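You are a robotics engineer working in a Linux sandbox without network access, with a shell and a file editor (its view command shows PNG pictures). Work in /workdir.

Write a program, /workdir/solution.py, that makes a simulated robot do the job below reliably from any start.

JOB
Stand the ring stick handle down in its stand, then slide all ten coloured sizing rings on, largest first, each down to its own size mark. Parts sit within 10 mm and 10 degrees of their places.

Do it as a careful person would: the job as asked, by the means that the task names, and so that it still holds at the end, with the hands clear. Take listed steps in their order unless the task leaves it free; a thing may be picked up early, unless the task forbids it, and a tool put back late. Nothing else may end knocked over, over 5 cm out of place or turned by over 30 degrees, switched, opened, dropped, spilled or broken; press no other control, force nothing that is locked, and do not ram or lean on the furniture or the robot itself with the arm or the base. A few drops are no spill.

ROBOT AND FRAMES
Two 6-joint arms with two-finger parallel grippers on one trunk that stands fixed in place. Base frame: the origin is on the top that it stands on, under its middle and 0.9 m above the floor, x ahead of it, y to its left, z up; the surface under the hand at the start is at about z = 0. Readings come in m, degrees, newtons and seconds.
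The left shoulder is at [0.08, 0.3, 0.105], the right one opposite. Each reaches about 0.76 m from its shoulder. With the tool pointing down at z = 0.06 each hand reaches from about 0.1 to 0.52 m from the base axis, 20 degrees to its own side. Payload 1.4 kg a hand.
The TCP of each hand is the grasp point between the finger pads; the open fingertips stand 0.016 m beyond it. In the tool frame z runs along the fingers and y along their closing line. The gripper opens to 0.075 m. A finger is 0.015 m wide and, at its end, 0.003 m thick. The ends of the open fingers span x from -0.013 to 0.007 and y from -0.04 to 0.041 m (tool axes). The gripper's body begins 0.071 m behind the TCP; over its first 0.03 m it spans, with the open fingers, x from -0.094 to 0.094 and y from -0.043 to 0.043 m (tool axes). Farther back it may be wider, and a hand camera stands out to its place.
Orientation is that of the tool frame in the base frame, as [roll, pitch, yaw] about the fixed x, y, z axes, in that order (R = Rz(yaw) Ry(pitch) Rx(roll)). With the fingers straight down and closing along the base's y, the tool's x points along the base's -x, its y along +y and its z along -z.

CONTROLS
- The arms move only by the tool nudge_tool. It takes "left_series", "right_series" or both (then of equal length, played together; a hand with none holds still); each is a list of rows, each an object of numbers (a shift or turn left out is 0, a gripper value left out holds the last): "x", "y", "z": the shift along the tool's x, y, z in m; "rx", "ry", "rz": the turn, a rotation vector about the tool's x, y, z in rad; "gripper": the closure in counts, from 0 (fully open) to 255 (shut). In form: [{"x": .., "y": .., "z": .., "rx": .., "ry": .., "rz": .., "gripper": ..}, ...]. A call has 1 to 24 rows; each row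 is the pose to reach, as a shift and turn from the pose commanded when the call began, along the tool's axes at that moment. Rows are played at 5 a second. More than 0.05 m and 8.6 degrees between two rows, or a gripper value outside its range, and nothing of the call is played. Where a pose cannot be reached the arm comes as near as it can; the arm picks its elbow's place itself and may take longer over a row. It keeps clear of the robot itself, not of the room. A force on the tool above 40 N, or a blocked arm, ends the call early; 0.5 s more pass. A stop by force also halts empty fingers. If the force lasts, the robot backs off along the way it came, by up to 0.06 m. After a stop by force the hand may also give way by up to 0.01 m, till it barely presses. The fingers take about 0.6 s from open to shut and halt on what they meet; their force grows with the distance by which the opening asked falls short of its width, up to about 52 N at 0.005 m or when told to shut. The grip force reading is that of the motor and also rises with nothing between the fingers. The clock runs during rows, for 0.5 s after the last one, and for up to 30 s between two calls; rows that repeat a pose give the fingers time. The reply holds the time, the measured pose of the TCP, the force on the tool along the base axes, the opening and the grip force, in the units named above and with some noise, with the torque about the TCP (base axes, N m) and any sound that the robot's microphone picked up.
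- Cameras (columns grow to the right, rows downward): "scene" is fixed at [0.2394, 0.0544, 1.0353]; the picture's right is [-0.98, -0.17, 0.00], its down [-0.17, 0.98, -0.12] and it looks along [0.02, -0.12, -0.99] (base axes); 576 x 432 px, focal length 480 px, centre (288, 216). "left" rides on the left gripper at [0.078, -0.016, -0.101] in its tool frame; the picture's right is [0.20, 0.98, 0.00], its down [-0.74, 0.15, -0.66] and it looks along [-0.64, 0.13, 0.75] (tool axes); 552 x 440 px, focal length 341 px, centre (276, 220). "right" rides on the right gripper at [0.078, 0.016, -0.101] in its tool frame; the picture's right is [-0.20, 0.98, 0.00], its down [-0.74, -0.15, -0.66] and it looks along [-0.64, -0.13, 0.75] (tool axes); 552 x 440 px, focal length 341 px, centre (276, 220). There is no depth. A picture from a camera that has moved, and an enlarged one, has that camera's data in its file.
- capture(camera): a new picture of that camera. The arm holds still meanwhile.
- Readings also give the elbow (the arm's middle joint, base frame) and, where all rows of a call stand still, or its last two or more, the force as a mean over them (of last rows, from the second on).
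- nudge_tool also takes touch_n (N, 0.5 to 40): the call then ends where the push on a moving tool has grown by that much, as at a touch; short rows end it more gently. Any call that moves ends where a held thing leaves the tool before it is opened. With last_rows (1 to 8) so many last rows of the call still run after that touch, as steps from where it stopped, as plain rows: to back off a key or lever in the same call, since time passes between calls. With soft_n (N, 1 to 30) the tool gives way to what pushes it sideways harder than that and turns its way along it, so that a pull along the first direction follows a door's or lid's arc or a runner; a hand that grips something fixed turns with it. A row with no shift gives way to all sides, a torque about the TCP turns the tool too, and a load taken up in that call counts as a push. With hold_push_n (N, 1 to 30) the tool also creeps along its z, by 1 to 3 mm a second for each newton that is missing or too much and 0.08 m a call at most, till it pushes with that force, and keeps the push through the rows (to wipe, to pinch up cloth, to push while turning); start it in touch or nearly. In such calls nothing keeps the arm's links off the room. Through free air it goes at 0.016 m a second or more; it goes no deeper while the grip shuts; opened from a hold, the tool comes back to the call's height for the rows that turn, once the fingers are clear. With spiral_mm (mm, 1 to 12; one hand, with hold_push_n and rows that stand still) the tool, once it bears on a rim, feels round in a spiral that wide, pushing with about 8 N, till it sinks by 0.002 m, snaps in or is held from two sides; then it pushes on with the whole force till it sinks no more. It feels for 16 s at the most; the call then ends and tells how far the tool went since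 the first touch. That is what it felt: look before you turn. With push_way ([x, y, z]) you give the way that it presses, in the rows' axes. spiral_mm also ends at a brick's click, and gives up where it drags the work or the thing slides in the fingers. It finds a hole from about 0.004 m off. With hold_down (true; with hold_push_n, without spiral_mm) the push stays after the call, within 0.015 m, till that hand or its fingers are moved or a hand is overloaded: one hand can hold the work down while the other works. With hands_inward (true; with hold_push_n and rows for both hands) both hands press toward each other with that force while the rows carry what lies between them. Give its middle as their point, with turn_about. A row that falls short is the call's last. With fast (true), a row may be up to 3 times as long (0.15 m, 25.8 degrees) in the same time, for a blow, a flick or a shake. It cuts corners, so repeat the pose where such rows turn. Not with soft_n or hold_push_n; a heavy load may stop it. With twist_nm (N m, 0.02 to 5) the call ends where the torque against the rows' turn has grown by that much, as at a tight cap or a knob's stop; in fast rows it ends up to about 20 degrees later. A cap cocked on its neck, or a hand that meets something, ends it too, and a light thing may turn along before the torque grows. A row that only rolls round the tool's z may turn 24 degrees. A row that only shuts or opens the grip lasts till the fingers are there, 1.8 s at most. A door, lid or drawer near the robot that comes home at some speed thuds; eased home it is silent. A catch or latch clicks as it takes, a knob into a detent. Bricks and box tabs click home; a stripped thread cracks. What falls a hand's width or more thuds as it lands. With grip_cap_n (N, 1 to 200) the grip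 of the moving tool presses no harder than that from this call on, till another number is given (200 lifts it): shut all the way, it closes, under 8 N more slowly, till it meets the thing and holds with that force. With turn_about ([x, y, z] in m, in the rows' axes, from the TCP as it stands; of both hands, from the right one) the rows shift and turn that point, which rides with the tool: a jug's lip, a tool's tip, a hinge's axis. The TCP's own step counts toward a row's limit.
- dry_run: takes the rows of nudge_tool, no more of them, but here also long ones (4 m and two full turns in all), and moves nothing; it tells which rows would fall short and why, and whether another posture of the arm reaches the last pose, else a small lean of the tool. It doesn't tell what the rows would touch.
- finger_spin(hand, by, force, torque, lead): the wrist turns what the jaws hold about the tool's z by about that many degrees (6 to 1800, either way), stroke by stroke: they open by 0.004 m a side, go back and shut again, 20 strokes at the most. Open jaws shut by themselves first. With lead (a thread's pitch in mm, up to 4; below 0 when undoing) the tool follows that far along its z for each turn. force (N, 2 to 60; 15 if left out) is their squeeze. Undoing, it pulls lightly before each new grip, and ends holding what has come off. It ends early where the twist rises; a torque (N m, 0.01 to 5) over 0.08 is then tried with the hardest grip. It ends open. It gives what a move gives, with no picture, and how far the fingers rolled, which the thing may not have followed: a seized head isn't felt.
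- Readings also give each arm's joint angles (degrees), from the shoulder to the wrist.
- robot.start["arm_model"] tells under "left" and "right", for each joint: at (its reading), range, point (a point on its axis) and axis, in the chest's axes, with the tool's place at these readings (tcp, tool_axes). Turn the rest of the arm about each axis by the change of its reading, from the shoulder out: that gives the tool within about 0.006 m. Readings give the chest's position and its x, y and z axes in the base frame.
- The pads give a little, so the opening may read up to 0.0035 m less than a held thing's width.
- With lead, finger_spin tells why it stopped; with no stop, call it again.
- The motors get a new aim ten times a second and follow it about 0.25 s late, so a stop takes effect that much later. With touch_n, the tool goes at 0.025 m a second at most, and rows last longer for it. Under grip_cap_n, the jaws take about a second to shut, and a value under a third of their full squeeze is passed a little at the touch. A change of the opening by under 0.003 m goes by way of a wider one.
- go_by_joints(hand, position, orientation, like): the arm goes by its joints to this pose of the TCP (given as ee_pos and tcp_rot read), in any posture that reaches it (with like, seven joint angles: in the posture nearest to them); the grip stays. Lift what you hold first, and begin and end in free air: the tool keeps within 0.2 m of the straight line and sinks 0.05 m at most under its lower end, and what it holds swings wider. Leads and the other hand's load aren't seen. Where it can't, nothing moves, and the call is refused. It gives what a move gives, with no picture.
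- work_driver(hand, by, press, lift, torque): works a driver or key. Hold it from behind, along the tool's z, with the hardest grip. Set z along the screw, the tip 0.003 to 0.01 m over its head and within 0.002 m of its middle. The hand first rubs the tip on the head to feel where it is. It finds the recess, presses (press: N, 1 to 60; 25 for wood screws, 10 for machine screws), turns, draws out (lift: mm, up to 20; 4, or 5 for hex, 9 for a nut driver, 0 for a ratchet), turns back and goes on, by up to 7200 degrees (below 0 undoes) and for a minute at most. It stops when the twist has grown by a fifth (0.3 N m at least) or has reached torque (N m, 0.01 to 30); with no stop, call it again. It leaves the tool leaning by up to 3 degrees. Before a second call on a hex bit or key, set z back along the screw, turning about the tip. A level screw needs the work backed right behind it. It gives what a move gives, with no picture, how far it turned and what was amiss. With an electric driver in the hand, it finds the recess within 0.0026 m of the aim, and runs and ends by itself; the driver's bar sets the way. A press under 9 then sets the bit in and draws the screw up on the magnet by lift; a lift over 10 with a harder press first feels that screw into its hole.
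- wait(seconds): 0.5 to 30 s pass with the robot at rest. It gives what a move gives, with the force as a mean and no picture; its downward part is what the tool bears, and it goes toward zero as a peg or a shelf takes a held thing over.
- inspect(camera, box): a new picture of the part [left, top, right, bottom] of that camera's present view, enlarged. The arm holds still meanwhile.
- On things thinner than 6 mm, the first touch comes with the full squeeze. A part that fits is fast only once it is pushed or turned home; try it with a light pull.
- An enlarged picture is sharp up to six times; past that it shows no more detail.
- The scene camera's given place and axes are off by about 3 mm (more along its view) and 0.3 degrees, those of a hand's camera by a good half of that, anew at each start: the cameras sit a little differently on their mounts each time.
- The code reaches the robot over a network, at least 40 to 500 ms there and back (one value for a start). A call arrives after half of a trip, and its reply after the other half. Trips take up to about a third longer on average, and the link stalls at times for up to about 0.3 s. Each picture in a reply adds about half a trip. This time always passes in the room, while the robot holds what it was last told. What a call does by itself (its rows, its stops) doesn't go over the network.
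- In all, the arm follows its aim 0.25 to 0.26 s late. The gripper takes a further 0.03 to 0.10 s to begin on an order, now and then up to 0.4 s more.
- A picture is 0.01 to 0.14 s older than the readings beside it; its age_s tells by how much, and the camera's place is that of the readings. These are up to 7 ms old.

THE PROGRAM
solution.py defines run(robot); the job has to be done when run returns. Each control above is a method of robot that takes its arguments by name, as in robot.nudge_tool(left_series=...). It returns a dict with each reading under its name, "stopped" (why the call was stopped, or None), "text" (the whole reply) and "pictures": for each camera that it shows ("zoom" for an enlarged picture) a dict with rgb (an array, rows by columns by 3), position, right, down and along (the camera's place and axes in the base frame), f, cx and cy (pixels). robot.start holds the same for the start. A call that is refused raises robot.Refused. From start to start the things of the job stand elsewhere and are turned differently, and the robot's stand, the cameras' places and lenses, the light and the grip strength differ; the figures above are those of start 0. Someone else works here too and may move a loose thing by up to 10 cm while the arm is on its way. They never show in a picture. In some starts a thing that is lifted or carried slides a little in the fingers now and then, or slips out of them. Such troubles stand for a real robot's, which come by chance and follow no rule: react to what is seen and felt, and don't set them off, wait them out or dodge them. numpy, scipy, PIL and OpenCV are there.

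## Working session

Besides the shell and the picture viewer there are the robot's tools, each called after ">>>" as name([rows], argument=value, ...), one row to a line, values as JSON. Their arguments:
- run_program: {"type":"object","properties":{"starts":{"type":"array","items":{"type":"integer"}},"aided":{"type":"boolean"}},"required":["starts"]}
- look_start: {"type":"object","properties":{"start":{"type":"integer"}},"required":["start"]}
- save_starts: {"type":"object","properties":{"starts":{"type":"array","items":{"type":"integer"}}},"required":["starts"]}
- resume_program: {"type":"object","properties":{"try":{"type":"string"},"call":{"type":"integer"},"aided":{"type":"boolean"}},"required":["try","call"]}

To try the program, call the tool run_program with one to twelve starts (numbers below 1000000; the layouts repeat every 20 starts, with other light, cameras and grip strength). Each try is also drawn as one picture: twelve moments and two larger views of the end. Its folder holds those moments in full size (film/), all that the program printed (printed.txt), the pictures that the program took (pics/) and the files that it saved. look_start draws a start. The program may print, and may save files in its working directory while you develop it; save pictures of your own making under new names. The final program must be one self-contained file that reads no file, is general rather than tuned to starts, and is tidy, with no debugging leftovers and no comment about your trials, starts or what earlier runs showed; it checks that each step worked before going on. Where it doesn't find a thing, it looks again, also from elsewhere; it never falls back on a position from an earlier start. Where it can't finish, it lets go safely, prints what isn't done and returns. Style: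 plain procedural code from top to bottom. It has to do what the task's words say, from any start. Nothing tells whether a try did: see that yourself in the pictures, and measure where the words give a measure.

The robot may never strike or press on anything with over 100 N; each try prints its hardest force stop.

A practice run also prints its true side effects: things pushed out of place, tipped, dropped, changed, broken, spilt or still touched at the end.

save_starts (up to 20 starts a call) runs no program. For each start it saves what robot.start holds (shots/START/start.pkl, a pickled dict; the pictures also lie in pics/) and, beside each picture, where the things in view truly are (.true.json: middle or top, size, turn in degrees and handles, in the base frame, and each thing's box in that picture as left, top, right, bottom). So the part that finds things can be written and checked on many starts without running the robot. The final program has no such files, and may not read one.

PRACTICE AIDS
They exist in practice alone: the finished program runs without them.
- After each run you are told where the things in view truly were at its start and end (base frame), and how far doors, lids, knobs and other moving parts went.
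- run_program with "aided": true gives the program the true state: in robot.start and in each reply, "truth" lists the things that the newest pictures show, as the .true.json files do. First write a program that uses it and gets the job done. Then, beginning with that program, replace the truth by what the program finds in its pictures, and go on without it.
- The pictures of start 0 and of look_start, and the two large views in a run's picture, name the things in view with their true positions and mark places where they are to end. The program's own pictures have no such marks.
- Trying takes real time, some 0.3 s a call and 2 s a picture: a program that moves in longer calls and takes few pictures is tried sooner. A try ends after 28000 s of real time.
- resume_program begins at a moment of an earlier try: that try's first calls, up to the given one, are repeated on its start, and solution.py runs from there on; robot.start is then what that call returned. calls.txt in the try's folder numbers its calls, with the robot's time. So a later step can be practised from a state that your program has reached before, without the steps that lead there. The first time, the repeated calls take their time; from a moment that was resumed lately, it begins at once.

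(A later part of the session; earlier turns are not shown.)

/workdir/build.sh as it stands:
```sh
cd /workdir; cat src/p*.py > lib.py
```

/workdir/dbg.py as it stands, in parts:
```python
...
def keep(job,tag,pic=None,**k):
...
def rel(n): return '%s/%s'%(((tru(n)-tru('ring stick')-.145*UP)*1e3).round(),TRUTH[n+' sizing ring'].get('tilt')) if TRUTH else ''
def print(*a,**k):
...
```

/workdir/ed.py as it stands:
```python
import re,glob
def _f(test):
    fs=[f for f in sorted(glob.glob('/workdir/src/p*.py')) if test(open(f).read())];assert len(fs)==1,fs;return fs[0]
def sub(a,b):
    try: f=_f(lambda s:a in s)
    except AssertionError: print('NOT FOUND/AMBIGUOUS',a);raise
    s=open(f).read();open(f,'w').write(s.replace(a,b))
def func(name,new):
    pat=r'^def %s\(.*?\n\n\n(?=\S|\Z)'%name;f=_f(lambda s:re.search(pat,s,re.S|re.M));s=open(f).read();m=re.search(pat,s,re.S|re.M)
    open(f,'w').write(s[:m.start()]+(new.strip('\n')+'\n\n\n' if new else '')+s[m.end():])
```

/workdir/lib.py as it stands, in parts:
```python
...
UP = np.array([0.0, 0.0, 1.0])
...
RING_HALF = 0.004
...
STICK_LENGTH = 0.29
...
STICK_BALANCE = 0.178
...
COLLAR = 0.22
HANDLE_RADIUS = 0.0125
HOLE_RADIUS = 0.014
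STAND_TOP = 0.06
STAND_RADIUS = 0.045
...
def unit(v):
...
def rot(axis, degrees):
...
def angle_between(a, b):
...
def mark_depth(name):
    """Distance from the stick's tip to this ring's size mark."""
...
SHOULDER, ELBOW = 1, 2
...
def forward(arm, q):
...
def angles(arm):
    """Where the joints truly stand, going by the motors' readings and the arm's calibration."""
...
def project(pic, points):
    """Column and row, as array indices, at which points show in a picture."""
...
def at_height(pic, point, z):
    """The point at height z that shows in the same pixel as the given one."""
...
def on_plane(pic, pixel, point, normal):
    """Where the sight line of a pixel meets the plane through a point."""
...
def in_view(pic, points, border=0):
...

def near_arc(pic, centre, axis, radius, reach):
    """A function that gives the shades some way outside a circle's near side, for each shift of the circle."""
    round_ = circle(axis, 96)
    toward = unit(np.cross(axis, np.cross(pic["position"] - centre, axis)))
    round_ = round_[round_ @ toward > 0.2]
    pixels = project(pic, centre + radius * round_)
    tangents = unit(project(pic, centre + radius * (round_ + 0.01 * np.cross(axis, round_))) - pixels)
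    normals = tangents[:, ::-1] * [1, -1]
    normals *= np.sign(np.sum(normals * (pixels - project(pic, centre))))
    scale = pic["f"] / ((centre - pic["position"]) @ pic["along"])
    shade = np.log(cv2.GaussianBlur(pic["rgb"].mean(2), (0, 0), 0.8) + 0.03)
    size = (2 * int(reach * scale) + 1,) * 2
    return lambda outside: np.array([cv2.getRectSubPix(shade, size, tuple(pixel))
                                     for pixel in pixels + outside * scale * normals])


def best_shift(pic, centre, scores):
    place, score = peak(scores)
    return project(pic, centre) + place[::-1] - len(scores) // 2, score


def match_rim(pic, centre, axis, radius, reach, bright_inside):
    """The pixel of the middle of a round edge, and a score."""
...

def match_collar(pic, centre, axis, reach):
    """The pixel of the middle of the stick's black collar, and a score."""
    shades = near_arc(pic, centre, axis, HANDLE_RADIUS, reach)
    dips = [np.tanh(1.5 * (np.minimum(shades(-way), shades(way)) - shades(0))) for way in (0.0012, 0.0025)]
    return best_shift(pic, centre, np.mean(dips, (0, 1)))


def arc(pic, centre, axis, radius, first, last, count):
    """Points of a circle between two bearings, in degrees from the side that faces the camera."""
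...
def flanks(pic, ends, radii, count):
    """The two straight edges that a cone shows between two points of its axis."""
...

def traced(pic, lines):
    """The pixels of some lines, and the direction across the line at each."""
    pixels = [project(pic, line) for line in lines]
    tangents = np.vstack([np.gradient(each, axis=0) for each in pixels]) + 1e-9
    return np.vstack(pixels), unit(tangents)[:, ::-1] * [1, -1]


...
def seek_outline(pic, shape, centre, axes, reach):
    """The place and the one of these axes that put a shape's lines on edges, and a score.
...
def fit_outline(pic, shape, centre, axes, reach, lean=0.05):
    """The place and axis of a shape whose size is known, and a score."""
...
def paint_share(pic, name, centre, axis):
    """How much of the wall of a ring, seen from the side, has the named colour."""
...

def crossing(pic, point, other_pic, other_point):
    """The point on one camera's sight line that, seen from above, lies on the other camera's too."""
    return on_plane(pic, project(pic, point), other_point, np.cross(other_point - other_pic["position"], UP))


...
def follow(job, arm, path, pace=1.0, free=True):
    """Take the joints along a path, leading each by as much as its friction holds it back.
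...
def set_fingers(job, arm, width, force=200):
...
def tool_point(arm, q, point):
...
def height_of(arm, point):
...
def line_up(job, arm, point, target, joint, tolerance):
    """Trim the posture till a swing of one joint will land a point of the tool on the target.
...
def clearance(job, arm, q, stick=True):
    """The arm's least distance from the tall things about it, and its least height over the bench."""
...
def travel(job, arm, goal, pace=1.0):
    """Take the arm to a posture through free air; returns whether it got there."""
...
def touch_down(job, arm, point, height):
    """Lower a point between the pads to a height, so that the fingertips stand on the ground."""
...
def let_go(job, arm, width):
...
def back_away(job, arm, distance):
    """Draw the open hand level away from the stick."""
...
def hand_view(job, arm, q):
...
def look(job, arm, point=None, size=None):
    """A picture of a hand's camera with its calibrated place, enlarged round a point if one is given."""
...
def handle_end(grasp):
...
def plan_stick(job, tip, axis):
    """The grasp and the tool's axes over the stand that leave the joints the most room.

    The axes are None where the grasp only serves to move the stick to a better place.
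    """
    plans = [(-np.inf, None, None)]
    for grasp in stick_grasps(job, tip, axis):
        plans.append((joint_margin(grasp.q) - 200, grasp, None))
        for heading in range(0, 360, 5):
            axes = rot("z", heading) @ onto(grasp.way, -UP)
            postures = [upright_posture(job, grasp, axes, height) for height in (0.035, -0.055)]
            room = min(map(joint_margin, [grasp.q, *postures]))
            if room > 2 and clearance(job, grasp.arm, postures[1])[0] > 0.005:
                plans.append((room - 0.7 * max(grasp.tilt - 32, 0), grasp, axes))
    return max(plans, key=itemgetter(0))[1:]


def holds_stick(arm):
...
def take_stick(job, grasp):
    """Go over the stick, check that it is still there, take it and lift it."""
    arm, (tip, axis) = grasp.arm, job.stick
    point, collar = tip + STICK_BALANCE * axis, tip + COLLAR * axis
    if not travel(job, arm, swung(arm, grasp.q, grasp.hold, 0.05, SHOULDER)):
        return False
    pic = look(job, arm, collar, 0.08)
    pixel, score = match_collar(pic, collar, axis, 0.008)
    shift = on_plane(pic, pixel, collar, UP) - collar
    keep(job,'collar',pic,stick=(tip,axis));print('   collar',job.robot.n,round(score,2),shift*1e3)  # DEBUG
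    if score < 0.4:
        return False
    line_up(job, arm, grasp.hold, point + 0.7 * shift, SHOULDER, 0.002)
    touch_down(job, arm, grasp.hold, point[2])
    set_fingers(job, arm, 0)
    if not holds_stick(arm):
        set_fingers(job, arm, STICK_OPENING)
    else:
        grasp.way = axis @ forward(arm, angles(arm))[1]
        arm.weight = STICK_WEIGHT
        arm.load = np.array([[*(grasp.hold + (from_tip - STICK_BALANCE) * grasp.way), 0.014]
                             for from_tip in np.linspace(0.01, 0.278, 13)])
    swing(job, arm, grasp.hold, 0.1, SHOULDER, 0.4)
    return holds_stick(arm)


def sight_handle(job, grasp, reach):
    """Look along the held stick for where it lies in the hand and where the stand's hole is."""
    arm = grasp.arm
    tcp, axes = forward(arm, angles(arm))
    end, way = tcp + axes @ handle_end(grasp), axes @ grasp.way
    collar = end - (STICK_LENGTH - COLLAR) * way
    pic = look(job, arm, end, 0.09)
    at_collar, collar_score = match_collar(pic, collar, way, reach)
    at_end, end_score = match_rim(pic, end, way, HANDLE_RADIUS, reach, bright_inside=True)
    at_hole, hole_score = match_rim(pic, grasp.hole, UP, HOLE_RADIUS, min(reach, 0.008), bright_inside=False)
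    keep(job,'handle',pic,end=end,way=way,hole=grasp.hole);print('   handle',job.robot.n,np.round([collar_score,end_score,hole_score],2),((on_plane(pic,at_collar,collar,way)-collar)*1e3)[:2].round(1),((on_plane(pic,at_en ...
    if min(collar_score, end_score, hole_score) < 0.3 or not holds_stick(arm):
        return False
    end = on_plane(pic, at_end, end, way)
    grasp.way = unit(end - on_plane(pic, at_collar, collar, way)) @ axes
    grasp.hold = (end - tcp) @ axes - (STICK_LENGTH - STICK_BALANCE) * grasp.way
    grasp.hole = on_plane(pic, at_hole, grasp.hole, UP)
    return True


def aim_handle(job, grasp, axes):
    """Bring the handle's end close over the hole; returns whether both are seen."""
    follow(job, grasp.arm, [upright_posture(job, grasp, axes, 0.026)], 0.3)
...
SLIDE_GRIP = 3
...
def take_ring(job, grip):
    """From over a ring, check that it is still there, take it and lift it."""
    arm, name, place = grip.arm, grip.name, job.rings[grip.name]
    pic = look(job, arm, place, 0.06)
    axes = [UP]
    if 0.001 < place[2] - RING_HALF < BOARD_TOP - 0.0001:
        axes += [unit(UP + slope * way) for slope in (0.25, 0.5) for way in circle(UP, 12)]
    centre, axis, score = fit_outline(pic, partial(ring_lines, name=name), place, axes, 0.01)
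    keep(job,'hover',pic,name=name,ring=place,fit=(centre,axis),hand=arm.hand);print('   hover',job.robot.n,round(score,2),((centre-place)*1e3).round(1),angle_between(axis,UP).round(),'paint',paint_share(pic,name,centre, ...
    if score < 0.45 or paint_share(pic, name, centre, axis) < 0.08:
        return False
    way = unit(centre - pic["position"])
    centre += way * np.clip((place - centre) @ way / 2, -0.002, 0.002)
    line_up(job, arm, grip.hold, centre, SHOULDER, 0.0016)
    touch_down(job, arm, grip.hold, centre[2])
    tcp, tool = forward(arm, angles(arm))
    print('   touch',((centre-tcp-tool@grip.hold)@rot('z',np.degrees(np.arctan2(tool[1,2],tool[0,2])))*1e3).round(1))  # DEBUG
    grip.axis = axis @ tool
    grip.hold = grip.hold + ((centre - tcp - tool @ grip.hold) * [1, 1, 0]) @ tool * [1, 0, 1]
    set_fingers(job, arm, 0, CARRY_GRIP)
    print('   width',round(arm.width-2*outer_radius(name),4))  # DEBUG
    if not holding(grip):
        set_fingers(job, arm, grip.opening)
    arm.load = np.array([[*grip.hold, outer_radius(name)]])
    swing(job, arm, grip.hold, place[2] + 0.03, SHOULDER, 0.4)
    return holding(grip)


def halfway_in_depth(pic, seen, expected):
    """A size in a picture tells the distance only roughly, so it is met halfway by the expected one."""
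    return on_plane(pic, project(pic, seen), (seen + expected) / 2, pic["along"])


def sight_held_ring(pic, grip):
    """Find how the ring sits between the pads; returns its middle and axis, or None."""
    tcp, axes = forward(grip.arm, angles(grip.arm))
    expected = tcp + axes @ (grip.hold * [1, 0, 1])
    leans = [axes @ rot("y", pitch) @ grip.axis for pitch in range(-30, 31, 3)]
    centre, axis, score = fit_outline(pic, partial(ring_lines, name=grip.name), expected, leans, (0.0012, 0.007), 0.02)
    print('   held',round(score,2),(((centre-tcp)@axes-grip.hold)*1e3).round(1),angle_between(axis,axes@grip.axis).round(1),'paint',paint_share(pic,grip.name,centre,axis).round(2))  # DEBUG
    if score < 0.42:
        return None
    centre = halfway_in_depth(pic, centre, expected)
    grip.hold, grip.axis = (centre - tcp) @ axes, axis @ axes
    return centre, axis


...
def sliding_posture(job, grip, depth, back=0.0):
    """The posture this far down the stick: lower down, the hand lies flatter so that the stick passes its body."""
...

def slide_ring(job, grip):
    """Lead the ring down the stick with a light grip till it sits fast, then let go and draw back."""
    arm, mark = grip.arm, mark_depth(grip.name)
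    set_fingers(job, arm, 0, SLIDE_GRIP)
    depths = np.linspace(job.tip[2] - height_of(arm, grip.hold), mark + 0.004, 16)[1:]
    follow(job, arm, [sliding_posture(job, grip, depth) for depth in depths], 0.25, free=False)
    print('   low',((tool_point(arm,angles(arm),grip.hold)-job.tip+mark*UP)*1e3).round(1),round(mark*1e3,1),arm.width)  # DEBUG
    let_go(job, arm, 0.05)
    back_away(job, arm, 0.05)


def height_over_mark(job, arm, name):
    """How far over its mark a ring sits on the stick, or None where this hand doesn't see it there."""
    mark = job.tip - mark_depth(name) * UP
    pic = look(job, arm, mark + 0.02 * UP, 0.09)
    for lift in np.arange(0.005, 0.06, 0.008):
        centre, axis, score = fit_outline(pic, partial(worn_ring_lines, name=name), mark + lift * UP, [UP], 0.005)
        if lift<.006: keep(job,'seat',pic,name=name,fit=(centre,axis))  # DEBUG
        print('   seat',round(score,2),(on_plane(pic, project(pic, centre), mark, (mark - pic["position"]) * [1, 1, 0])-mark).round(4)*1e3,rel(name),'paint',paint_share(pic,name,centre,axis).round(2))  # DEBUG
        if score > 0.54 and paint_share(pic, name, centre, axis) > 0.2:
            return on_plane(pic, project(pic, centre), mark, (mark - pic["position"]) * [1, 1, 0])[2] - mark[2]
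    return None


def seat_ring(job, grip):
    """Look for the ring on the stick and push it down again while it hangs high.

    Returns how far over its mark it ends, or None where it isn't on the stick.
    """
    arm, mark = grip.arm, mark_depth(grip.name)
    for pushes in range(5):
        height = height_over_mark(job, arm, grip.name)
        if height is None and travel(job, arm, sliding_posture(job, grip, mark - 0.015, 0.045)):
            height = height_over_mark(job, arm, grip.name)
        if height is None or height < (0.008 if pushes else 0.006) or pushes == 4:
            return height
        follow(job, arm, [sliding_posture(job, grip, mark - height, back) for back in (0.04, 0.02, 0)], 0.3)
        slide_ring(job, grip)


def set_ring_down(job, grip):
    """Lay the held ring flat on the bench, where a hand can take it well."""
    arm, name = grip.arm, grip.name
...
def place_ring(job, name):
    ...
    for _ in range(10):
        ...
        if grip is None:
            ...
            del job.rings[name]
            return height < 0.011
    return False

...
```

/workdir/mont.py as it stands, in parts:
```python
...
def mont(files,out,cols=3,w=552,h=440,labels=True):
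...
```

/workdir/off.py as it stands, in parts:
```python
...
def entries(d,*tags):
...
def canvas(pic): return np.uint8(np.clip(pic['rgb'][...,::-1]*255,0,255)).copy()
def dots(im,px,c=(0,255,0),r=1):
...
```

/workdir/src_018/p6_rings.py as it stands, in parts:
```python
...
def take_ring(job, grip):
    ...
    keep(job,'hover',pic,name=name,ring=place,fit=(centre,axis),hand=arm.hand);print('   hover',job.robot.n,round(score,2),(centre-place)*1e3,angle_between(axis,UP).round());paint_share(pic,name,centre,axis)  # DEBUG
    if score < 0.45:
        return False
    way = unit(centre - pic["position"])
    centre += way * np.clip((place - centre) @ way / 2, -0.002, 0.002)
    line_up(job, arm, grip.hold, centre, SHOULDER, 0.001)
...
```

View /workdir/pics/m.png

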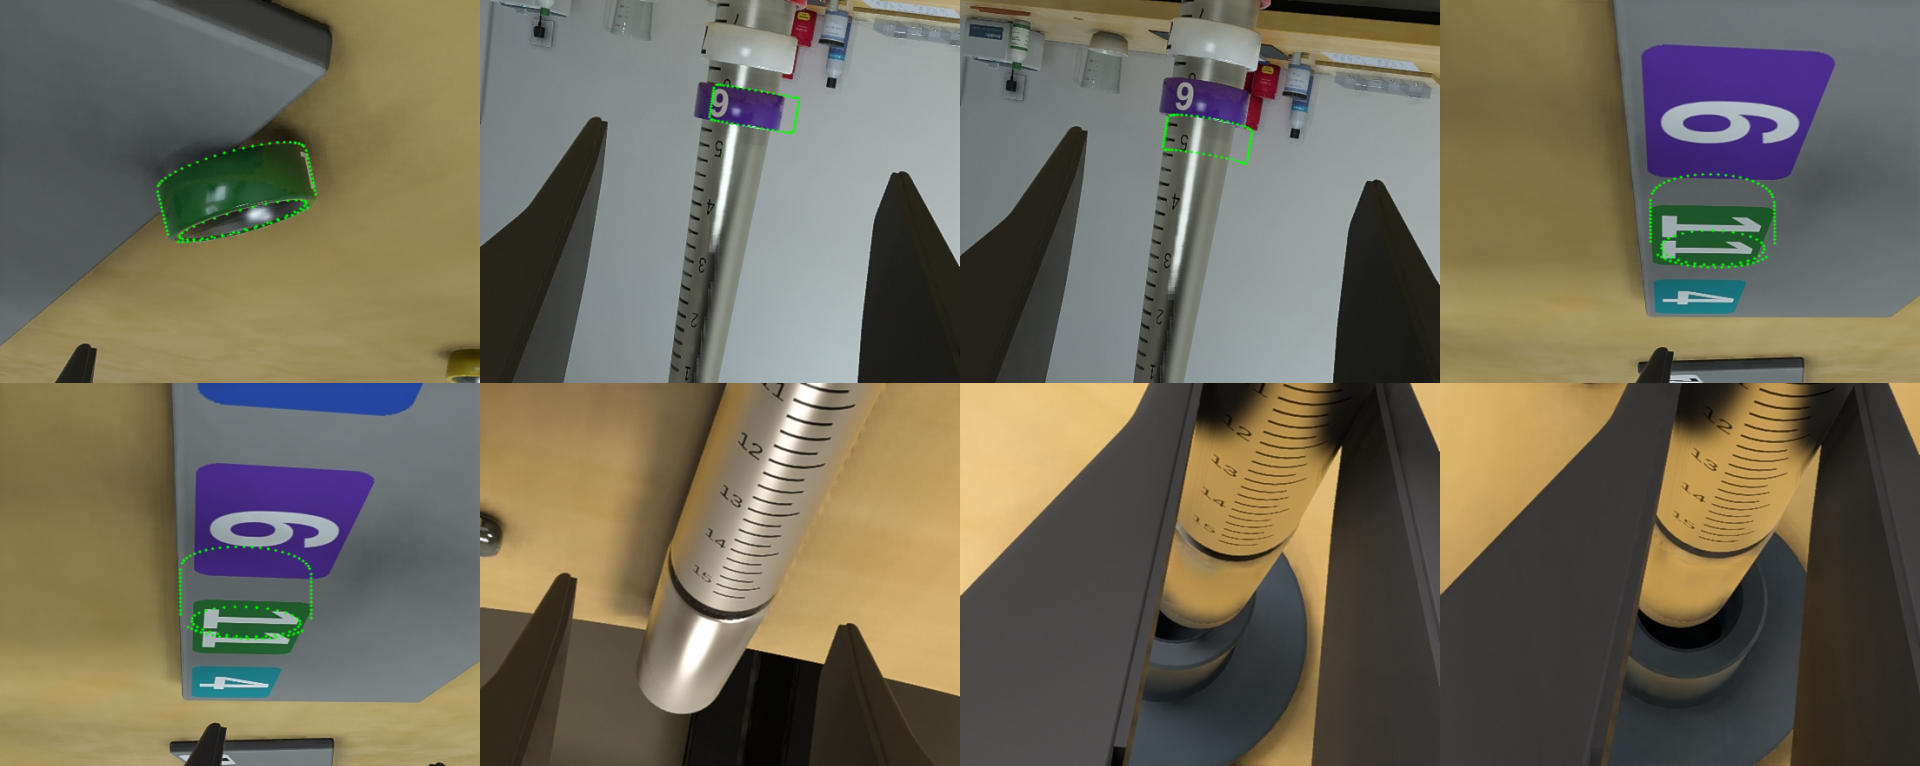

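```bash
cd /workdir; grep -h hover runs/019_start*/out.txt | awk '{print $NF}' | sort -n | head -16 | tr '\n' ' '; cat > h8.py <<'E'
from off import *
import lib,sys
def stand_lines(pic,hole,axis,R=.0205):
    return [arc(pic,hole,axis,HOLE_RADIUS,-90,90,64),arc(pic,hole,axis,R,-130,130,112)]
def handle_lines(pic,end,axis,R=HANDLE_RADIUS):
    col=end-.07*axis
    return [arc(pic,end-.001*axis,axis,R,-85,85,64),*flanks(pic,(end-.001*axis,col),(R,R),48),arc(pic,col+.0015*axis,axis,R,-85,85,48),arc(pic,col-.0015*axis,axis,R,-85,85,48)]
if __name__=='__main__':
  ims=[]
  for d in sys.argv[1:]:
    E=list(entries(d,'handle'));E=E[:5]+E[-4:] if len(E)>9 else E
    for i,e in enumerate(E):
      pic,end,way=e['pic'],e['end'],e['way'];h0=e['stand']
      h,_,s=fit_outline(pic,stand_lines,h0,[UP],.01,.01)
      c,a,s2=fit_outline(pic,handle_lines,end,[way],.006,.02)
      old=on_plane(pic,match_rim(pic,h0,UP,HOLE_RADIUS,.008,False)[0],h0,UP)
      print(d[-7:],e['n'],np.round([s,s2],2),((on_plane(pic,project(pic,h),h0,UP)-h0)*1e3)[:2].round(1),'dz %.1f'%((h-h0)[2]*1e3),'old',((old-h0)*1e3)[:2].round(1),'end',((on_plane(pic,project(pic,c),end,way)-end)*1e3)[:2].round(1),'dz %.1f'%((c-end)[2]*1e3),angle_between(a,way).round(1),'true dz %.0f'%((e['truth']['ring stick']['foot_top_z'][0]-end[2])*1e3))
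      if i in(0,4,8):
        im=canvas(pic);dots(im,project(pic,np.vstack(stand_lines(pic,h,UP)))[::3],(0,0,255));dots(im,project(pic,np.vstack(handle_lines(pic,c,a)))[::4]);ims.append(im[100:400,100:450])
  mont.mont(ims[:8],'pics/m.png',4,490,420)
E
OMP_NUM_THREADS=1 python3 h8.py runs/019_start7 runs/019_start22 runs/018_start3
```

```text
0.0 0.0 0.0 0.03 0.08 0.29 0.3 0.3 0.38 0.4 0.4 0.43 0.45 0.52 0.52 0.62 _start7 135 [0.45 0.55] [-3.9 -2.9] dz -10.3 old [-3.  -2.4] end [0.8 0.4] dz -9.3 0.2 true dz -3
_start7 137 [0.47 0.68] [-3.9 -2.1] dz -3.1 old [-2.8 -2.5] end [-0.8 -0.2] dz -9.1 0.9 true dz -3
_start7 142 [0.44 0.68] [-4.  -2.8] dz -3.6 old [-2.9 -3.7] end [-0.8 -0.2] dz -9.1 0.8 true dz -3
_start7 144 [0.41 0.67] [-4.3 -2.9] dz -3.0 old [-2.9 -5.4] end [-0.8 -0.3] dz -9.1 1.3 true dz -3
_start7 151 [0.35 0.67] [-4.2 -2.7] dz 1.0 old [-2.4 -8.8] end [-0.8 -0.3] dz -9.2 0.9 true dz -3
_start7 345 [0.41 0.48] [0.8 4.2] dz -2.5 old [0.4 3.3] end [0.5 2. ] dz -1.6 0.7 true dz -1
_start7 347 [0.38 0.59] [1.4 3.8] dz 0.6 old [0.7 3.3] end [0.3 0.2] dz -1.7 0.6 true dz -2
_start7 352 [0.41 0.59] [1.9 4.9] dz -2.8 old [1.9 4.1] end [0.3 0.4] dz -3.5 0.8 true dz -1
_start7 358 [0.38 0.58] [1.4 5.3] dz -6.4 old [2.5 4.3] end [0.4 0.4] dz -2.6 0.7 true dz -1
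start22 135 [0.45 0.67] [ 3.7 -4.5] dz -8.0 old [ 3.  -4.6] end [-0.3  0.5] dz -1.3 0.3 true dz -1
start22 137 [0.46 0.65] [ 1.7 -2.7] dz -9.0 old [ 0.9 -2.7] end [ 0.4 -0. ] dz 0.8 0.4 true dz -2
start22 141 [0.47 0.65] [ 2.4 -3.6] dz -8.3 old [ 1.6 -3.7] end [0.4 0. ] dz 1.1 0.4 true dz -2
start22 144 [0.49 0.66] [ 2.5 -3.9] dz -10.5 old [ 1.9 -3.8] end [0.4 0.1] dz 1.3 0.4 true dz -1
start22 149 [0.46 0.65] [ 3.9 -5.1] dz -9.4 old [ 3.1 -5.2] end [ 0.9 -1. ] dz 0.8 0.9 true dz -1
start22 151 [0.31 0.66] [ 1.8 -3.9] dz -9.4 old [ 0.6 -5.1] end [0.3 0.1] dz 1.3 0.3 true dz -2
start22 156 [0.32 0.64] [-3.9  0.6] dz 12.8 old [ 3.3 -5.1] end [ 1.1 -1.7] dz 1.4 0.9 true dz -1
start22 158 [0.38 0.66] [ 4. -5.] dz -1.4 old [ 3.3 -4.6] end [ 0.3 -0. ] dz 1.4 0.3 true dz -1
start22 164 [0.34 0.65] [ 3.6 -5.6] dz -12.5 old [ 3.4 -4.1] end [0.4 0. ] dz 1.8 0.4 true dz -2
_start3 117 [0.44 0.57] [-5.6  1.5] dz -6.0 old [-4.7  1.8] end [0.6 0.1] dz 2.9 0.8 true dz 5
_start3 119 [0.46 0.58] [-5.6  0.8] dz -2.6 old [-4.8  1.3] end [-0.1 -0.3] dz 2.9 0.4 true dz 5
_start3 130 [0.41 0.58] [-6.4  1.6] dz -1.9 old [-5.7  2.2] end [-0.1 -0.3] dz 2.9 0.5 true dz 4
_start3 135 [0.43 0.58] [-7.   1.9] dz -3.2 old [-6.2  2.4] end [-0.1 -0.2] dz 2.8 0.5 true dz 5
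_start3 140 [0.42 0.58] [-7.8  1.7] dz -2.7 old [-7.   2.3] end [-0.3 -0.2] dz 3.2 0.5 true dz 5
_start3 182 [0.39 0.56] [-6.1  1.1] dz -2.0 old [-5.5  2.2] end [-0.1 -0.4] dz 2.8 0.4 true dz 5
_start3 192 [0.45 0.56] [-7.3  2.1] dz -5.4 old [-6.4  2.5] end [-0.5 -0.1] dz 2.8 0.6 true dz 5
_start3 194 [0.52 0.57] [-6.8  1.3] dz -2.2 old [-6.1  1.8] end [-0.1 -0.2] dz 3.0 0.4 true dz 5
_start3 198 [0.44 0.57] [-6.2  1.2] dz -3.1 old [-5.5  1.8] end [-0.  -0.3] dz 3.2 0.2 true dz 5
```

View /workdir/pics/m.png

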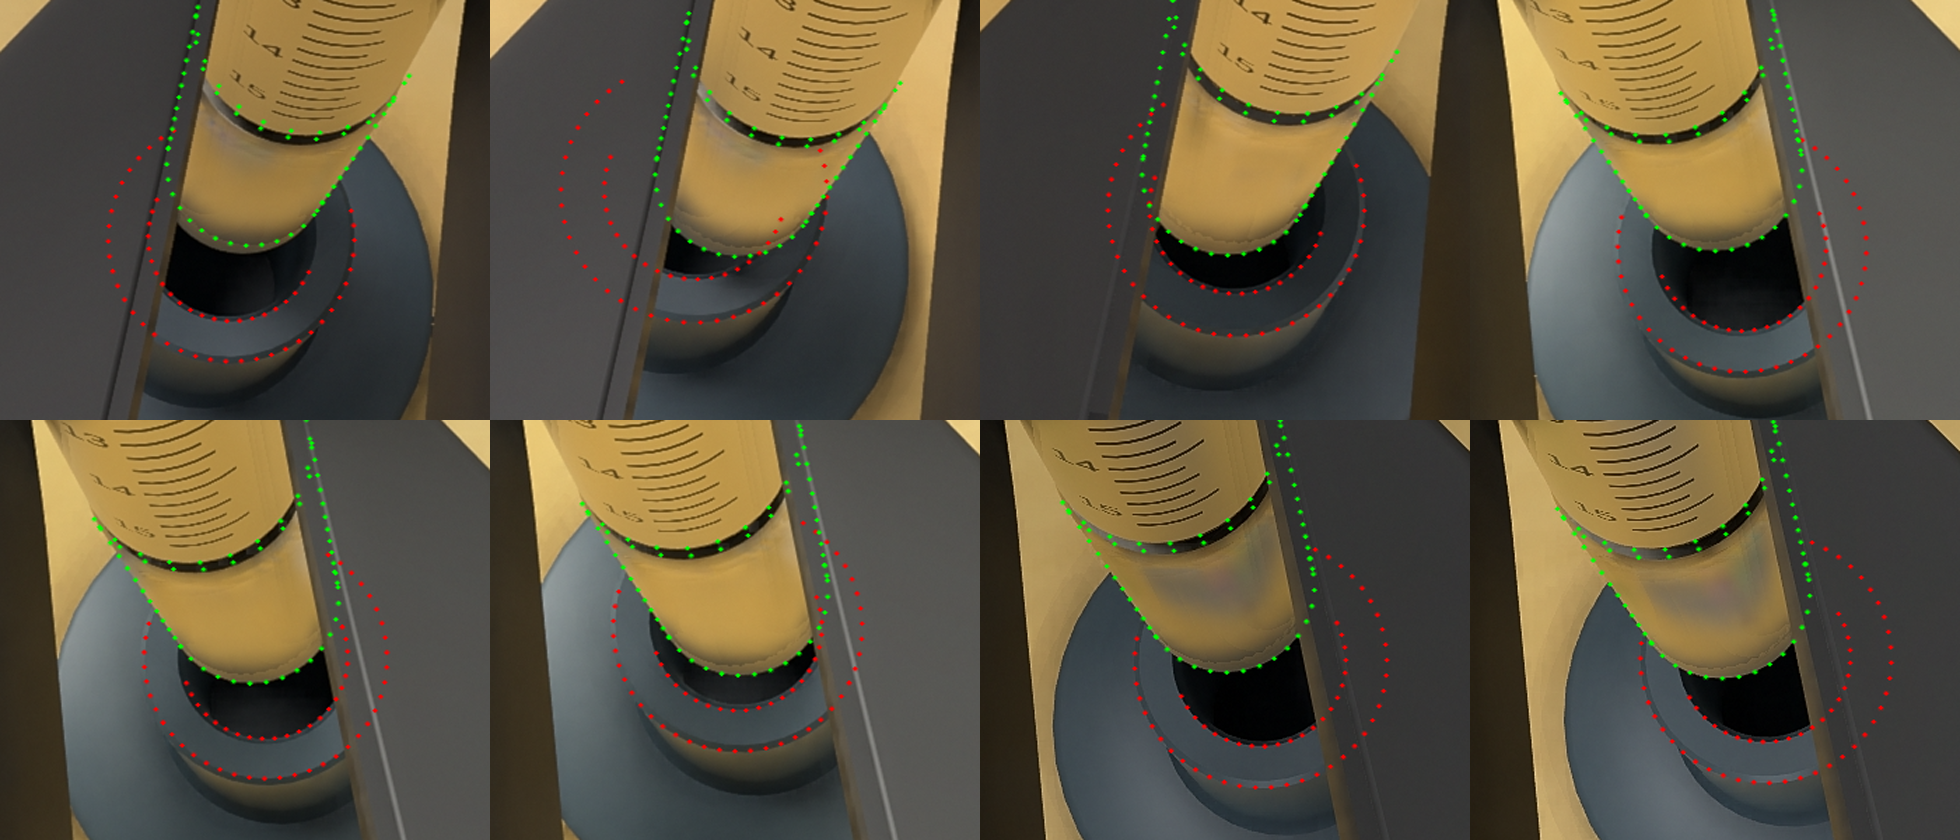

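```bash
cd /workdir; cat > h9.py <<'E'
from h8 import *
E=[]
for d in glob.glob('runs/01[89]_start*'):
    e=list(entries(d,'handle'));E+=e[:3]+e[-3:]
H=[on_plane(e['pic'],match_rim(e['pic'],e['stand'],UP,.0145,.008,False)[0],e['stand'],UP) for e in E]
for r in (.014,.0145,.015,.0155):
    print(r,[np.mean([seek_outline(dict(e['pic'],rgb=3*e['pic']['rgb']),lambda p,c,a:[arc(p,c,a,r,-100,100,64),arc(p,c,a,R,-115,115,96)],h,[UP],.003)[2] for e,h in zip(E,H)]).round(3) for R in (.0195,.02,.0205,.021,.0215)])
for w in (.0005,.001,.0015,.002):
  for R in (.012,.0125):
    def hl(pic,end,axis):
        col=end-.07*axis
        return [arc(pic,end-.001*axis,axis,R,-85,85,64),*flanks(pic,(end-.001*axis,col),(R,R),48),*(arc(pic,col+s*axis,axis,R,-85,85,48) for s in(-w,w))]
    print(w,R,np.mean([fit_outline(e['pic'],hl,e['end'],[e['way']],.004,.02)[2] for e in E[1::3]]).round(3))
E
OMP_NUM_THREADS=1 python3 h9.py
```

```text
0.014 [np.float64(0.421), np.float64(0.409), np.float64(0.437), np.float64(0.382), np.float64(0.388)]
0.0145 [np.float64(0.371), np.float64(0.409), np.float64(0.407), np.float64(0.416), np.float64(0.354)]
0.015 [np.float64(0.363), np.float64(0.367), np.float64(0.393), np.float64(0.397), np.float64(0.388)]
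0.0155 [np.float64(0.315), np.float64(0.344), np.float64(0.352), np.float64(0.371), np.float64(0.369)]
0.0005 0.012 0.582
0.0005 0.0125 0.605
0.001 0.012 0.561
0.001 0.0125 0.548
0.0015 0.012 0.589
0.0015 0.0125 0.601
0.002 0.012 0.613
0.002 0.0125 0.665
```

```bash
cd /workdir; cat > h9.py <<'E'
from h8 import *
def stand_lines(pic,hole,axis,side,r=.014,R=.0205):
    return [arc(pic,hole,axis,r,35*side,-105*side,48),arc(pic,hole,axis,R,25*side,-115*side,72)]
E=[]
for d in sorted(glob.glob('runs/01[89]_start*')):
    e=list(entries(d,'handle'));E+=e[:5]+e[-4:] if len(e)>9 else e
for e in E:
    e['side']=[a.side for a in e['arms'] if a.weight][0];e['p3']=dict(e['pic'],rgb=3*e['pic']['rgb'])
for sg in (1,-1): print(sg,np.mean([seek_outline(e['p3'],partial(stand_lines,side=sg*e['side']),e['stand'],[UP],.009)[2] for e in E[::4]]))
for r,R in((.014,.0195),(.014,.02),(.014,.0205),(.014,.021),(.0145,.021),(.0145,.02),(.015,.021)):
    print(r,R,np.mean([fit_outline(e['p3'],partial(stand_lines,side=-e['side'],r=r,R=R),e['stand'],[UP],.009,.01)[2] for e in E[::3]]))
ims=[]
for i,e in enumerate(E):
    pic,h0=e['p3'],e['stand'];sh=partial(stand_lines,side=-e['side']);h,_,s=fit_outline(pic,sh,h0,[UP],.009,.01)
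    old=on_plane(pic,match_rim(e['pic'],h0,UP,HOLE_RADIUS,.008,False)[0],h0,UP);hh=on_plane(pic,project(pic,h),h0,UP)
    print(e['n'],'%.2f'%s,((hh-old)*1e3)[:2].round(1),end='; ')
    im=canvas(pic);dots(im,project(pic,np.vstack(sh(pic,h,UP)))[::3],(0,0,255));ims.append((s,im[150:400,130:420]))
ims.sort(key=itemgetter(0));mont.mont([i for s,i in ims[:6]+ims[20:24]],'pics/m.png',5,370,320)
E
OMP_NUM_THREADS=1 python3 h9.py
```

```text
1 0.4214300635912167
-1 0.5935804409717054
0.014 0.0195 0.5554864271458976
0.014 0.02 0.5663673084271619
0.014 0.0205 0.6079621571259562
0.014 0.021 0.49823895830732307
0.0145 0.021 0.6208430080546284
0.0145 0.02 0.5696683811517121
0.015 0.021 0.5352517122474776
116 0.58 [-0.6  0.2]; 118 0.60 [-0.6  0.7]; 128 0.68 [-0.6  0.5]; 130 0.61 [-0.3  0.6]; 141 0.61 [-0.7  0.4]; 144 0.66 [-0.6  0. ]; 117 0.67 [-0.8 -0.5]; 119 0.69 [-0.8 -0.5]; 130 0.63 [-0.8 -0.6]; 135 0.63 [-0.7 -0.6]; 140 0.63 [-0.9 -0.6]; 182 0.61 [-0.7 -1.1]; 192 0.64 [-0.8 -0.6]; 194 0.67 [-0.7 -0.4]; 198 0.62 [-0.7 -0.7]; 135 0.60 [0.5 0.2]; 137 0.66 [0.7 0. ]; 141 0.65 [0.6 0.2]; 144 0.61 [ 0.7 -0.4]; 149 0.64 [0.8 0. ]; 151 0.46 [1.1 1.3]; 156 0.53 [ 1.  -0.1]; 158 0.58 [0.4 0.2]; 164 0.63 [ 0.3 -0.7]; 134 0.62 [-0.8 -0.5]; 136 0.64 [-0.6 -0.5]; 139 0.68 [-0.7 -0.6]; 143 0.62 [-0.7 -0.5]; 134 0.61 [-0.9  0.1]; 136 0.64 [-1.   0.3]; 149 0.55 [-1.   0.2]; 151 0.53 [-0.9  0.8]; 135 0.68 [-0.9  0.2]; 137 0.69 [-1.   0.4]; 142 0.64 [-1.1  1. ]; 144 0.62 [-1.4  2.5]; 151 0.52 [-1.7  6.2]; 345 0.64 [0.5 0.6]; 347 0.59 [0.6 0.4]; 352 0.64 [0.2 0.6]; 358 0.63 [-0.7  0.5]; 
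```

View /workdir/pics/m.png

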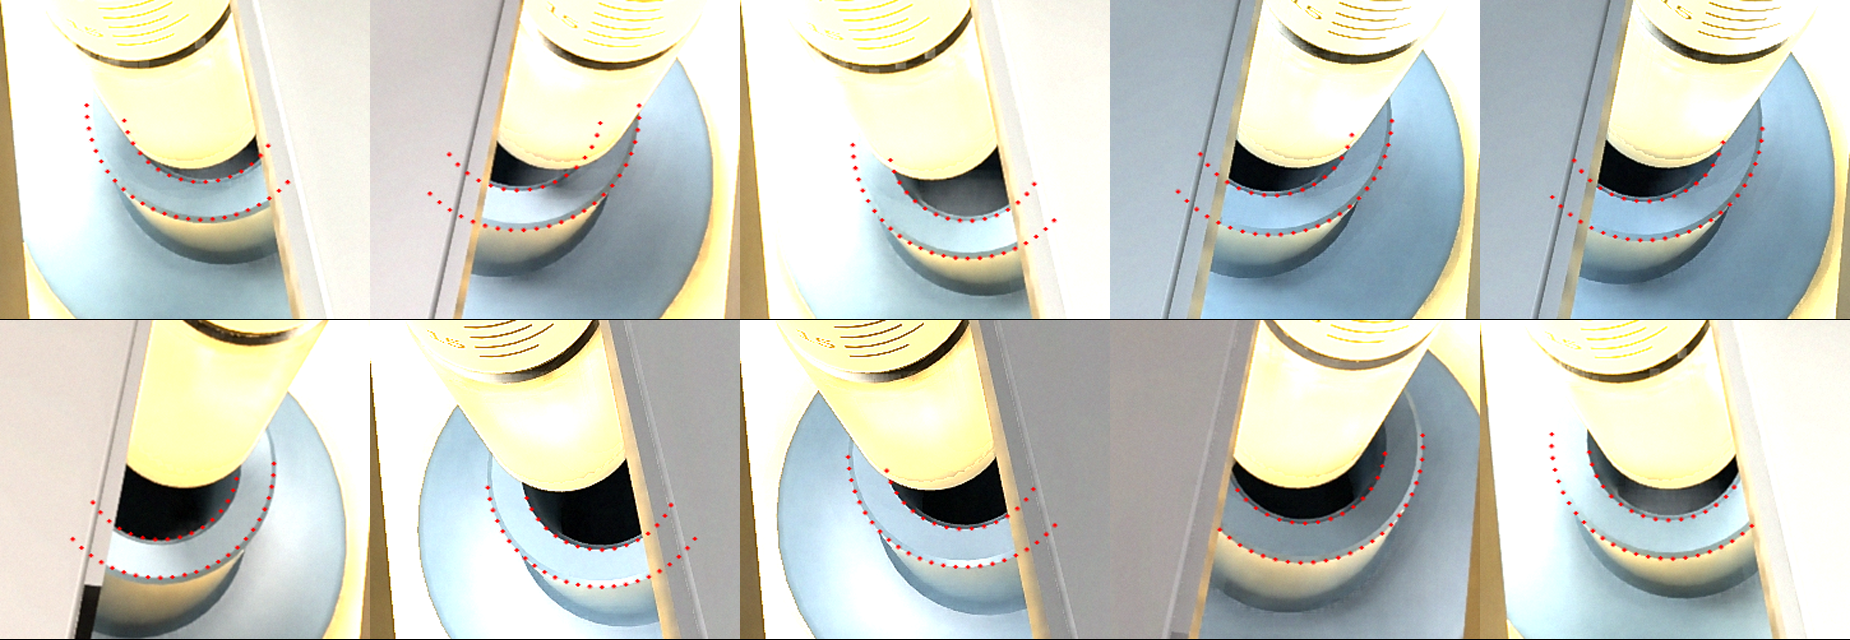

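```bash
cd /workdir; python3 - <<'E'
from ed import *
for n in ('near_arc','best_shift','match_rim','match_collar'): func(n,'')
sub('''def traced(pic, lines):''','''def handle_lines(pic, end, axis, side):
    """The edges that the handle shows past the finger on one side: its end, a flank and both sides of its collar."""
    places = end - np.array([[0.001], [STICK_LENGTH - COLLAR - 0.002], [STICK_LENGTH - COLLAR + 0.002]]) * axis
    flank = flanks(pic, places[:2], (HANDLE_RADIUS, HANDLE_RADIUS), 64)[side > 0]
    return [flank, *(arc(pic, place, -axis, HANDLE_RADIUS, -55 * side, 85 * side, 48) for place in places)]


def mouth_lines(pic, hole, axis, side):
    """The edges that the top of the stand shows past the finger on one side: its inner and its outer rim."""
    return [arc(pic, hole, axis, HOLE_RADIUS, -35 * side, 105 * side, 48),
            arc(pic, hole, axis, NECK_RADIUS, -25 * side, 115 * side, 72)]


def traced(pic, lines):''')
sub("HOLE_RADIUS = 0.014\n","HOLE_RADIUS = 0.0145\nNECK_RADIUS = 0.021\n")
func('halfway_in_depth','')
sub('''def crossing(pic''','''def halfway_in_depth(pic, seen, expected):
    """A size in a picture tells the distance only roughly, so it is met halfway by the expected one."""
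    return on_plane(pic, project(pic, seen), (seen + expected) / 2, pic["along"])


def crossing(pic''')
sub('''    point, collar = tip + STICK_BALANCE * axis, tip + COLLAR * axis
''','''    point, end = tip + STICK_BALANCE * axis, tip + STICK_LENGTH * axis
''')
sub('''    pic = look(job, arm, collar, 0.08)
    pixel, score = match_collar(pic, collar, axis, 0.008)
    shift = on_plane(pic, pixel, collar, UP) - collar
''','''    pic = look(job, arm, end - 0.04 * axis, 0.09)
    seen, _, score = fit_outline(pic, partial(handle_lines, side=arm.side), end, [axis], 0.008, 0.01)
    shift = halfway_in_depth(pic, seen, end) - end
''')
sub('''    if score < 0.4:
        return False
    line_up(job, arm, grasp.hold, point + 0.7 * shift, SHOULDER, 0.002)
    touch_down(job, arm, grasp.hold, point[2])''','''    if score < 0.45:
        return False
    line_up(job, arm, grasp.hold, point + shift, SHOULDER, 0.002)
    touch_down(job, arm, grasp.hold, point[2] + min(shift[2], 0))''')
func('sight_handle','''
def sight_handle(job, grasp, reach):
    """Look along the held stick for where it lies in the hand and where the stand's hole is."""
    arm = grasp.arm
    tcp, axes = forward(arm, angles(arm))
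    end, way = tcp + axes @ handle_end(grasp), axes @ grasp.way
    pic = look(job, arm, end, 0.09)
    leans = [axes @ rot("y", pitch) @ grasp.way for pitch in np.linspace(-500, 500, 7) * reach]
    fits = [fit_outline(pic, partial(handle_lines, side=arm.side), end + slid * way, leans, reach, 0.02)
            for slid in np.linspace(-1, 2, 4) * reach]
    e0,w0=end,way  # DEBUG
    end, way, end_score = max(fits, key=itemgetter(2))
    bright = dict(pic, rgb=3 * pic["rgb"])
    hole, _, hole_score = fit_outline(bright, partial(mouth_lines, side=arm.side), grasp.hole, [UP], reach, 0.01)
    keep(job,'handle',pic,end=e0,way=w0,hole=grasp.hole,fit=(end,way,hole));print('   handle',job.robot.n,np.round([end_score,hole_score],2),((end-e0)*1e3).round(1),angle_between(way,w0).round(1),((at_height(pic,hole,grasp.hole[2])-job.stand)*1e3).round(1),TRUTH.get('ring stick',{}).get('foot_top_z'),end[2].round(3))  # DEBUG
    if end_score > 0.45:
        grasp.way = way @ axes
        grasp.hold = (end - tcp) @ axes - (STICK_LENGTH - STICK_BALANCE) * grasp.way
    if hole_score > 0.42:
        grasp.hole = at_height(pic, hole, grasp.hole[2])
    return end_score > 0.45 and hole_score > 0.42 and holds_stick(arm)
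''')
sub('''            if room > 2 and clearance(job, grasp.arm, postures[1])[0] > 0.005:''','''            if (room > 2 and clearance(job, grasp.arm, postures[1])[0] > 0.005
                    and in_view(hand_view(job, grasp.arm, postures[0]), job.stand, 20)):''')
sub("(0.0012, 0.007), 0.02)","(0.0025, 0.007), 0.02)")
func('slide_ring','''
def slide_ring(job, grip, depth, force):
    """Lead the ring down the stick to a depth with a light grip, then let go and draw back."""
    arm = grip.arm
    set_fingers(job, arm, 0, force)
    depths = np.linspace(job.tip[2] - height_of(arm, grip.hold), depth, 16)[1:]
    follow(job, arm, [sliding_posture(job, grip, each) for each in depths], 0.25, free=False)
    print('   low',((tool_point(arm,angles(arm),grip.hold)-job.tip+mark_depth(grip.name)*UP)*1e3).round(1),round(mark_depth(grip.name)*1e3,1),arm.width)  # DEBUG
    let_go(job, arm, 0.05)
    back_away(job, arm, 0.05)
''')
func('height_over_mark','''
def height_over_mark(job, arm, name):
    """How far over its mark the middle of a ring sits on the stick, or None where this hand doesn't see it there."""
    mark = job.tip - mark_depth(name) * UP
    pic = look(job, arm, mark + 0.02 * UP, 0.09)
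    found = []
    for lift in np.arange(-0.002, 0.06, 0.008):
        centre, axis, score = fit_outline(pic, partial(worn_ring_lines, name=name), mark + lift * UP, [UP], 0.006)
        paint = paint_share(pic, name, centre, axis)
        # Bare steel passes for white, so that ring has to be told by its outline.
        if (score > 0.54 and paint > 0.2) or (paint > 0.5 and name != "white"):
            on_stick = on_plane(pic, project(pic, centre), mark, (mark - pic["position"]) * [1, 1, 0])
            found.append((score + 0.2 * paint, on_stick[2] - mark[2]))
    keep(job,'seat',pic,name=name);print('   seat',np.round(max(found,default=(0,0))[0],2),np.round([max(found,default=(0,0))[1]*1e3],1),rel(name),len(found))  # DEBUG
    return max(found)[1] if found else None
''')
func('seat_ring','''
def seat_ring(job, grip):
    """Look for the ring on the stick and push it down again while it hangs high.

    Returns how far over its mark it ends, or None where it isn't on the stick.
    """
    arm, mark = grip.arm, mark_depth(grip.name)
    for pushes in range(4):
        height = height_over_mark(job, arm, grip.name)
        for rise in (0.015, 0.04, 0.065):
            if height is None and travel(job, arm, sliding_posture(job, grip, mark - rise, 0.05)):
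                height = height_over_mark(job, arm, grip.name)
        if height is None or height < RING_HALF + 0.004 or pushes == 3:
            break
        follow(job, arm, [sliding_posture(job, grip, mark - height, back) for back in (0.04, 0.02, 0)], 0.3)
        slide_ring(job, grip, mark + 0.004, SLIDE_GRIP * (pushes + 2))
    return height
''')
sub('''            slide_ring(job, grip)
        elif''','''            # The ring's own weight takes it the last bit and settles it level, where the fingers would cock it.
            slide_ring(job, grip, mark_depth(name) - RING_HALF - 0.005, SLIDE_GRIP)
        elif''')
sub("return height < 0.011","return height < RING_HALF + 0.009")
sub("    if score < 0.45 or paint_share(pic, name, centre, axis) < 0.08:","    if score < 0.48 or paint_share(pic, name, centre, axis) < 0.12:")
sub('''    way = unit(centre - pic["position"])
    centre += way * np.clip((place - centre) @ way / 2, -0.002, 0.002)
''','''    centre = halfway_in_depth(pic, centre, place)
''')
E
sh build.sh
cat > h9.py <<'E'
from off import *
import lib
ims=[]
class R:
    n=0
lib.keep=lambda *a,**k:None;lib.TRUTH={}
for d in sorted(glob.glob('runs/01[789]_start*')):
    for e in entries(d,'collar'):
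        tip,ax=e['stick'];p=e['pic'];end=tip+.29*ax
        for side in (1,-1):
            sh=partial(handle_lines,side=side);c,a,s=fit_outline(p,sh,end,[ax],.008,.01)
            print(d[5:],side,'%.2f'%s,(c-end)*1e3,'absent %.2f %.2f'%(fit_outline(p,sh,end+[0,.02,0],[ax],.008,.01)[2],fit_outline(p,sh,end-.04*ax,[ax],.008,.01)[2]),end=' | ')
        print();im=canvas(p);dots(im,project(p,np.vstack(sh(p,c,a)))[::3]);ims.append(im)
for d in sorted(glob.glob('runs/019_start*')):
    for e in list(entries(d,'handle'))[:3]:
        arm=[a for a in e['arms'] if a.weight][0];tcp,axes=forward(arm,angles(arm));lib.look=lambda *a:e['pic']
        g=SimpleNamespace(arm=arm,way=e['way']@axes,hole=e['stand']);g.hold=(e['end']-tcp)@axes-.112*g.way;t=time.time()
        lib.TRUTH=e['truth'];sight_handle(SimpleNamespace(robot=R,stand=e['stand']),g,.012)
print(time.time()-t)
mont.mont(ims[:8],'pics/m.png',4,400,320)
E
OMP_NUM_THREADS=1 python3 h9.py; cat > h2b.py <<'E'
from off import *
for e in entries('runs/019_start22','own'):
  if e['name']=='yellow' and e['n']<520:
    g=copy(e['grip']);g.arm=[a for a in e['arms'] if a.hand==e['hand']][0]
    if e['n']<499: ax,h=rot('y',-18)@g.axis,g.hold-[0,0,-.003];ax2=rot('y',18)@g.axis
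    for g.axis in (ax,ax2): g.hold=h;r=sight_held_ring(e['pic'],g);print(e['n'],angle_between(r[1],UP),e['truth']['yellow sizing ring']['tilt'])
E
python3 h2b.py
```

```text
017_start3 1 0.62 [ 3.784 -2.555  0.428] absent 0.25 0.44 | 017_start3 -1 0.73 [-1.641 -1.307  1.723] absent 0.27 0.53 | 
018_start26 1 0.80 [-1.53   1.097  1.224] absent 0.23 0.35 | 018_start26 -1 0.76 [-3.239  0.808  1.763] absent 0.37 0.47 | 
018_start3 1 0.72 [ 1.986 -1.246  0.227] absent 0.22 0.49 | 018_start3 -1 0.74 [-3.422 -0.884  1.596] absent 0.29 0.23 | 
019_start22 1 0.76 [-0.882 -1.076 -2.823] absent 0.22 0.51 | 019_start22 -1 0.76 [-1.146 -1.33  -2.708] absent 0.37 0.52 | 
019_start3 1 0.69 [-0.575 -0.74   0.55 ] absent 0.21 0.48 | 019_start3 -1 0.74 [-3.678 -0.891  1.406] absent 0.28 0.27 | 
019_start34 1 0.77 [-1.504  0.321 -0.181] absent 0.27 0.36 | 019_start34 -1 0.74 [-2.724  0.063  0.093] absent 0.27 0.43 | 
019_start7 1 0.78 [-2.702  0.562 -2.067] absent 0.34 0.36 | 019_start7 -1 0.74 [-3.712  0.39  -1.812] absent 0.33 0.45 | 
019_start7 1 0.77 [-3.211  1.373 -1.157] absent 0.28 0.37 | 019_start7 -1 0.70 [-3.02   1.183 -1.229] absent 0.32 0.44 | 
   handle 0 [0.78 0.55] [-0.7  0.8 -2.3] 0.4 [ 3.1 -4.1  0. ] [0.086, 0.377] 0.085
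   handle 0 [0.77 0.59] [-0.4  0.5 -5.4] 0.5 [ 1.1 -2.3  0. ] [0.076, 0.367] 0.072
   handle 0 [0.77 0.58] [-0.3  0.4 -4.7] 0.5 [ 2.4 -3.7  0. ] [0.076, 0.367] 0.073
   handle 0 [0.76 0.63] [0.2 0.3 2.7] 0.6 [-4.4  1.3  0. ] [0.093, 0.384] 0.091
   handle 0 [0.77 0.67] [-0.8 -0.3  2.8] 0.4 [-3.4  0.3  0. ] [0.079, 0.371] 0.078
   handle 0 [0.77 0.69] [-0.9 -0.2  3.3] 0.3 [-4.4  1.1  0. ] [0.08, 0.371] 0.078
   handle 0 [0.76 0.63] [ 0.1  0.4 -0. ] 0.7 [-1.5 -1.7  0. ] [0.083, 0.374] 0.083
   handle 0 [0.76 0.64] [-0.2  0.1 -0.8] 0.2 [-1.4 -1.2  0. ] [0.076, 0.367] 0.075
   handle 0 [0.77 0.59] [-0.1  0.  -1.2] 0.1 [-2.  -2.2  0. ] [0.077, 0.368] 0.076
   handle 0 [0.78 0.67] [ 0.3  0.8 -3. ] 0.5 [-3.8 -2.   0. ] [0.083, 0.373] 0.083
   handle 0 [0.77 0.68] [ 0.1  0.2 -2.3] 0.4 [-3.7 -1.8  0. ] [0.072, 0.363] 0.073
   handle 0 [0.77 0.68] [ 0.1  0.1 -2.4] 0.3 [-3.8 -2.4  0. ] [0.073, 0.364] 0.074
1.0106172561645508
   held 0.51 [-8.7  0.6  7. ] 15.8 paint 0.67
496 16.050391180778817 12
   held 0.57 [-1.3 -2.9  1.5] 5.9 paint 0.55
496 14.518682203901946 12
   held 0.54 [-4.4 -0.8  1.2] 16.5 paint 0.62
501 17.173461293218836 12
   held 0.55 [-1.  -2.9  1.1] 5.9 paint 0.55
501 14.619769850406415 12
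   held 0.54 [-5.9 -0.4  3.2] 15.8 paint 0.65
505 17.65291520146592 12
   held 0.55 [-1.1 -2.9  1.2] 6.1 paint 0.56
505 15.450770129103663 12
   held 0.5 [-2.1  0.4  0.7] 5.1 paint 0.35
509 26.12034402061907 13
   held 0.54 [-1.  -2.8  1.1] 6.1 paint 0.55
509 15.52429771579957 13
   held 0.5 [ 0.5 -0.1 -3.7] 17.9 paint 0.49
512 14.946888804495917 13
   held 0.55 [-0.9 -2.9  0.9] 5.9 paint 0.57
512 15.741799356590171 13
   held 0.44 [-2.7 -0.5 -2.1] 31.7 paint 0.29
516 41.02525489042969 33
   held 0.46 [-8.4 -0.3  1.3] 22.4 paint 0.02
516 50.750563700171405 33
```

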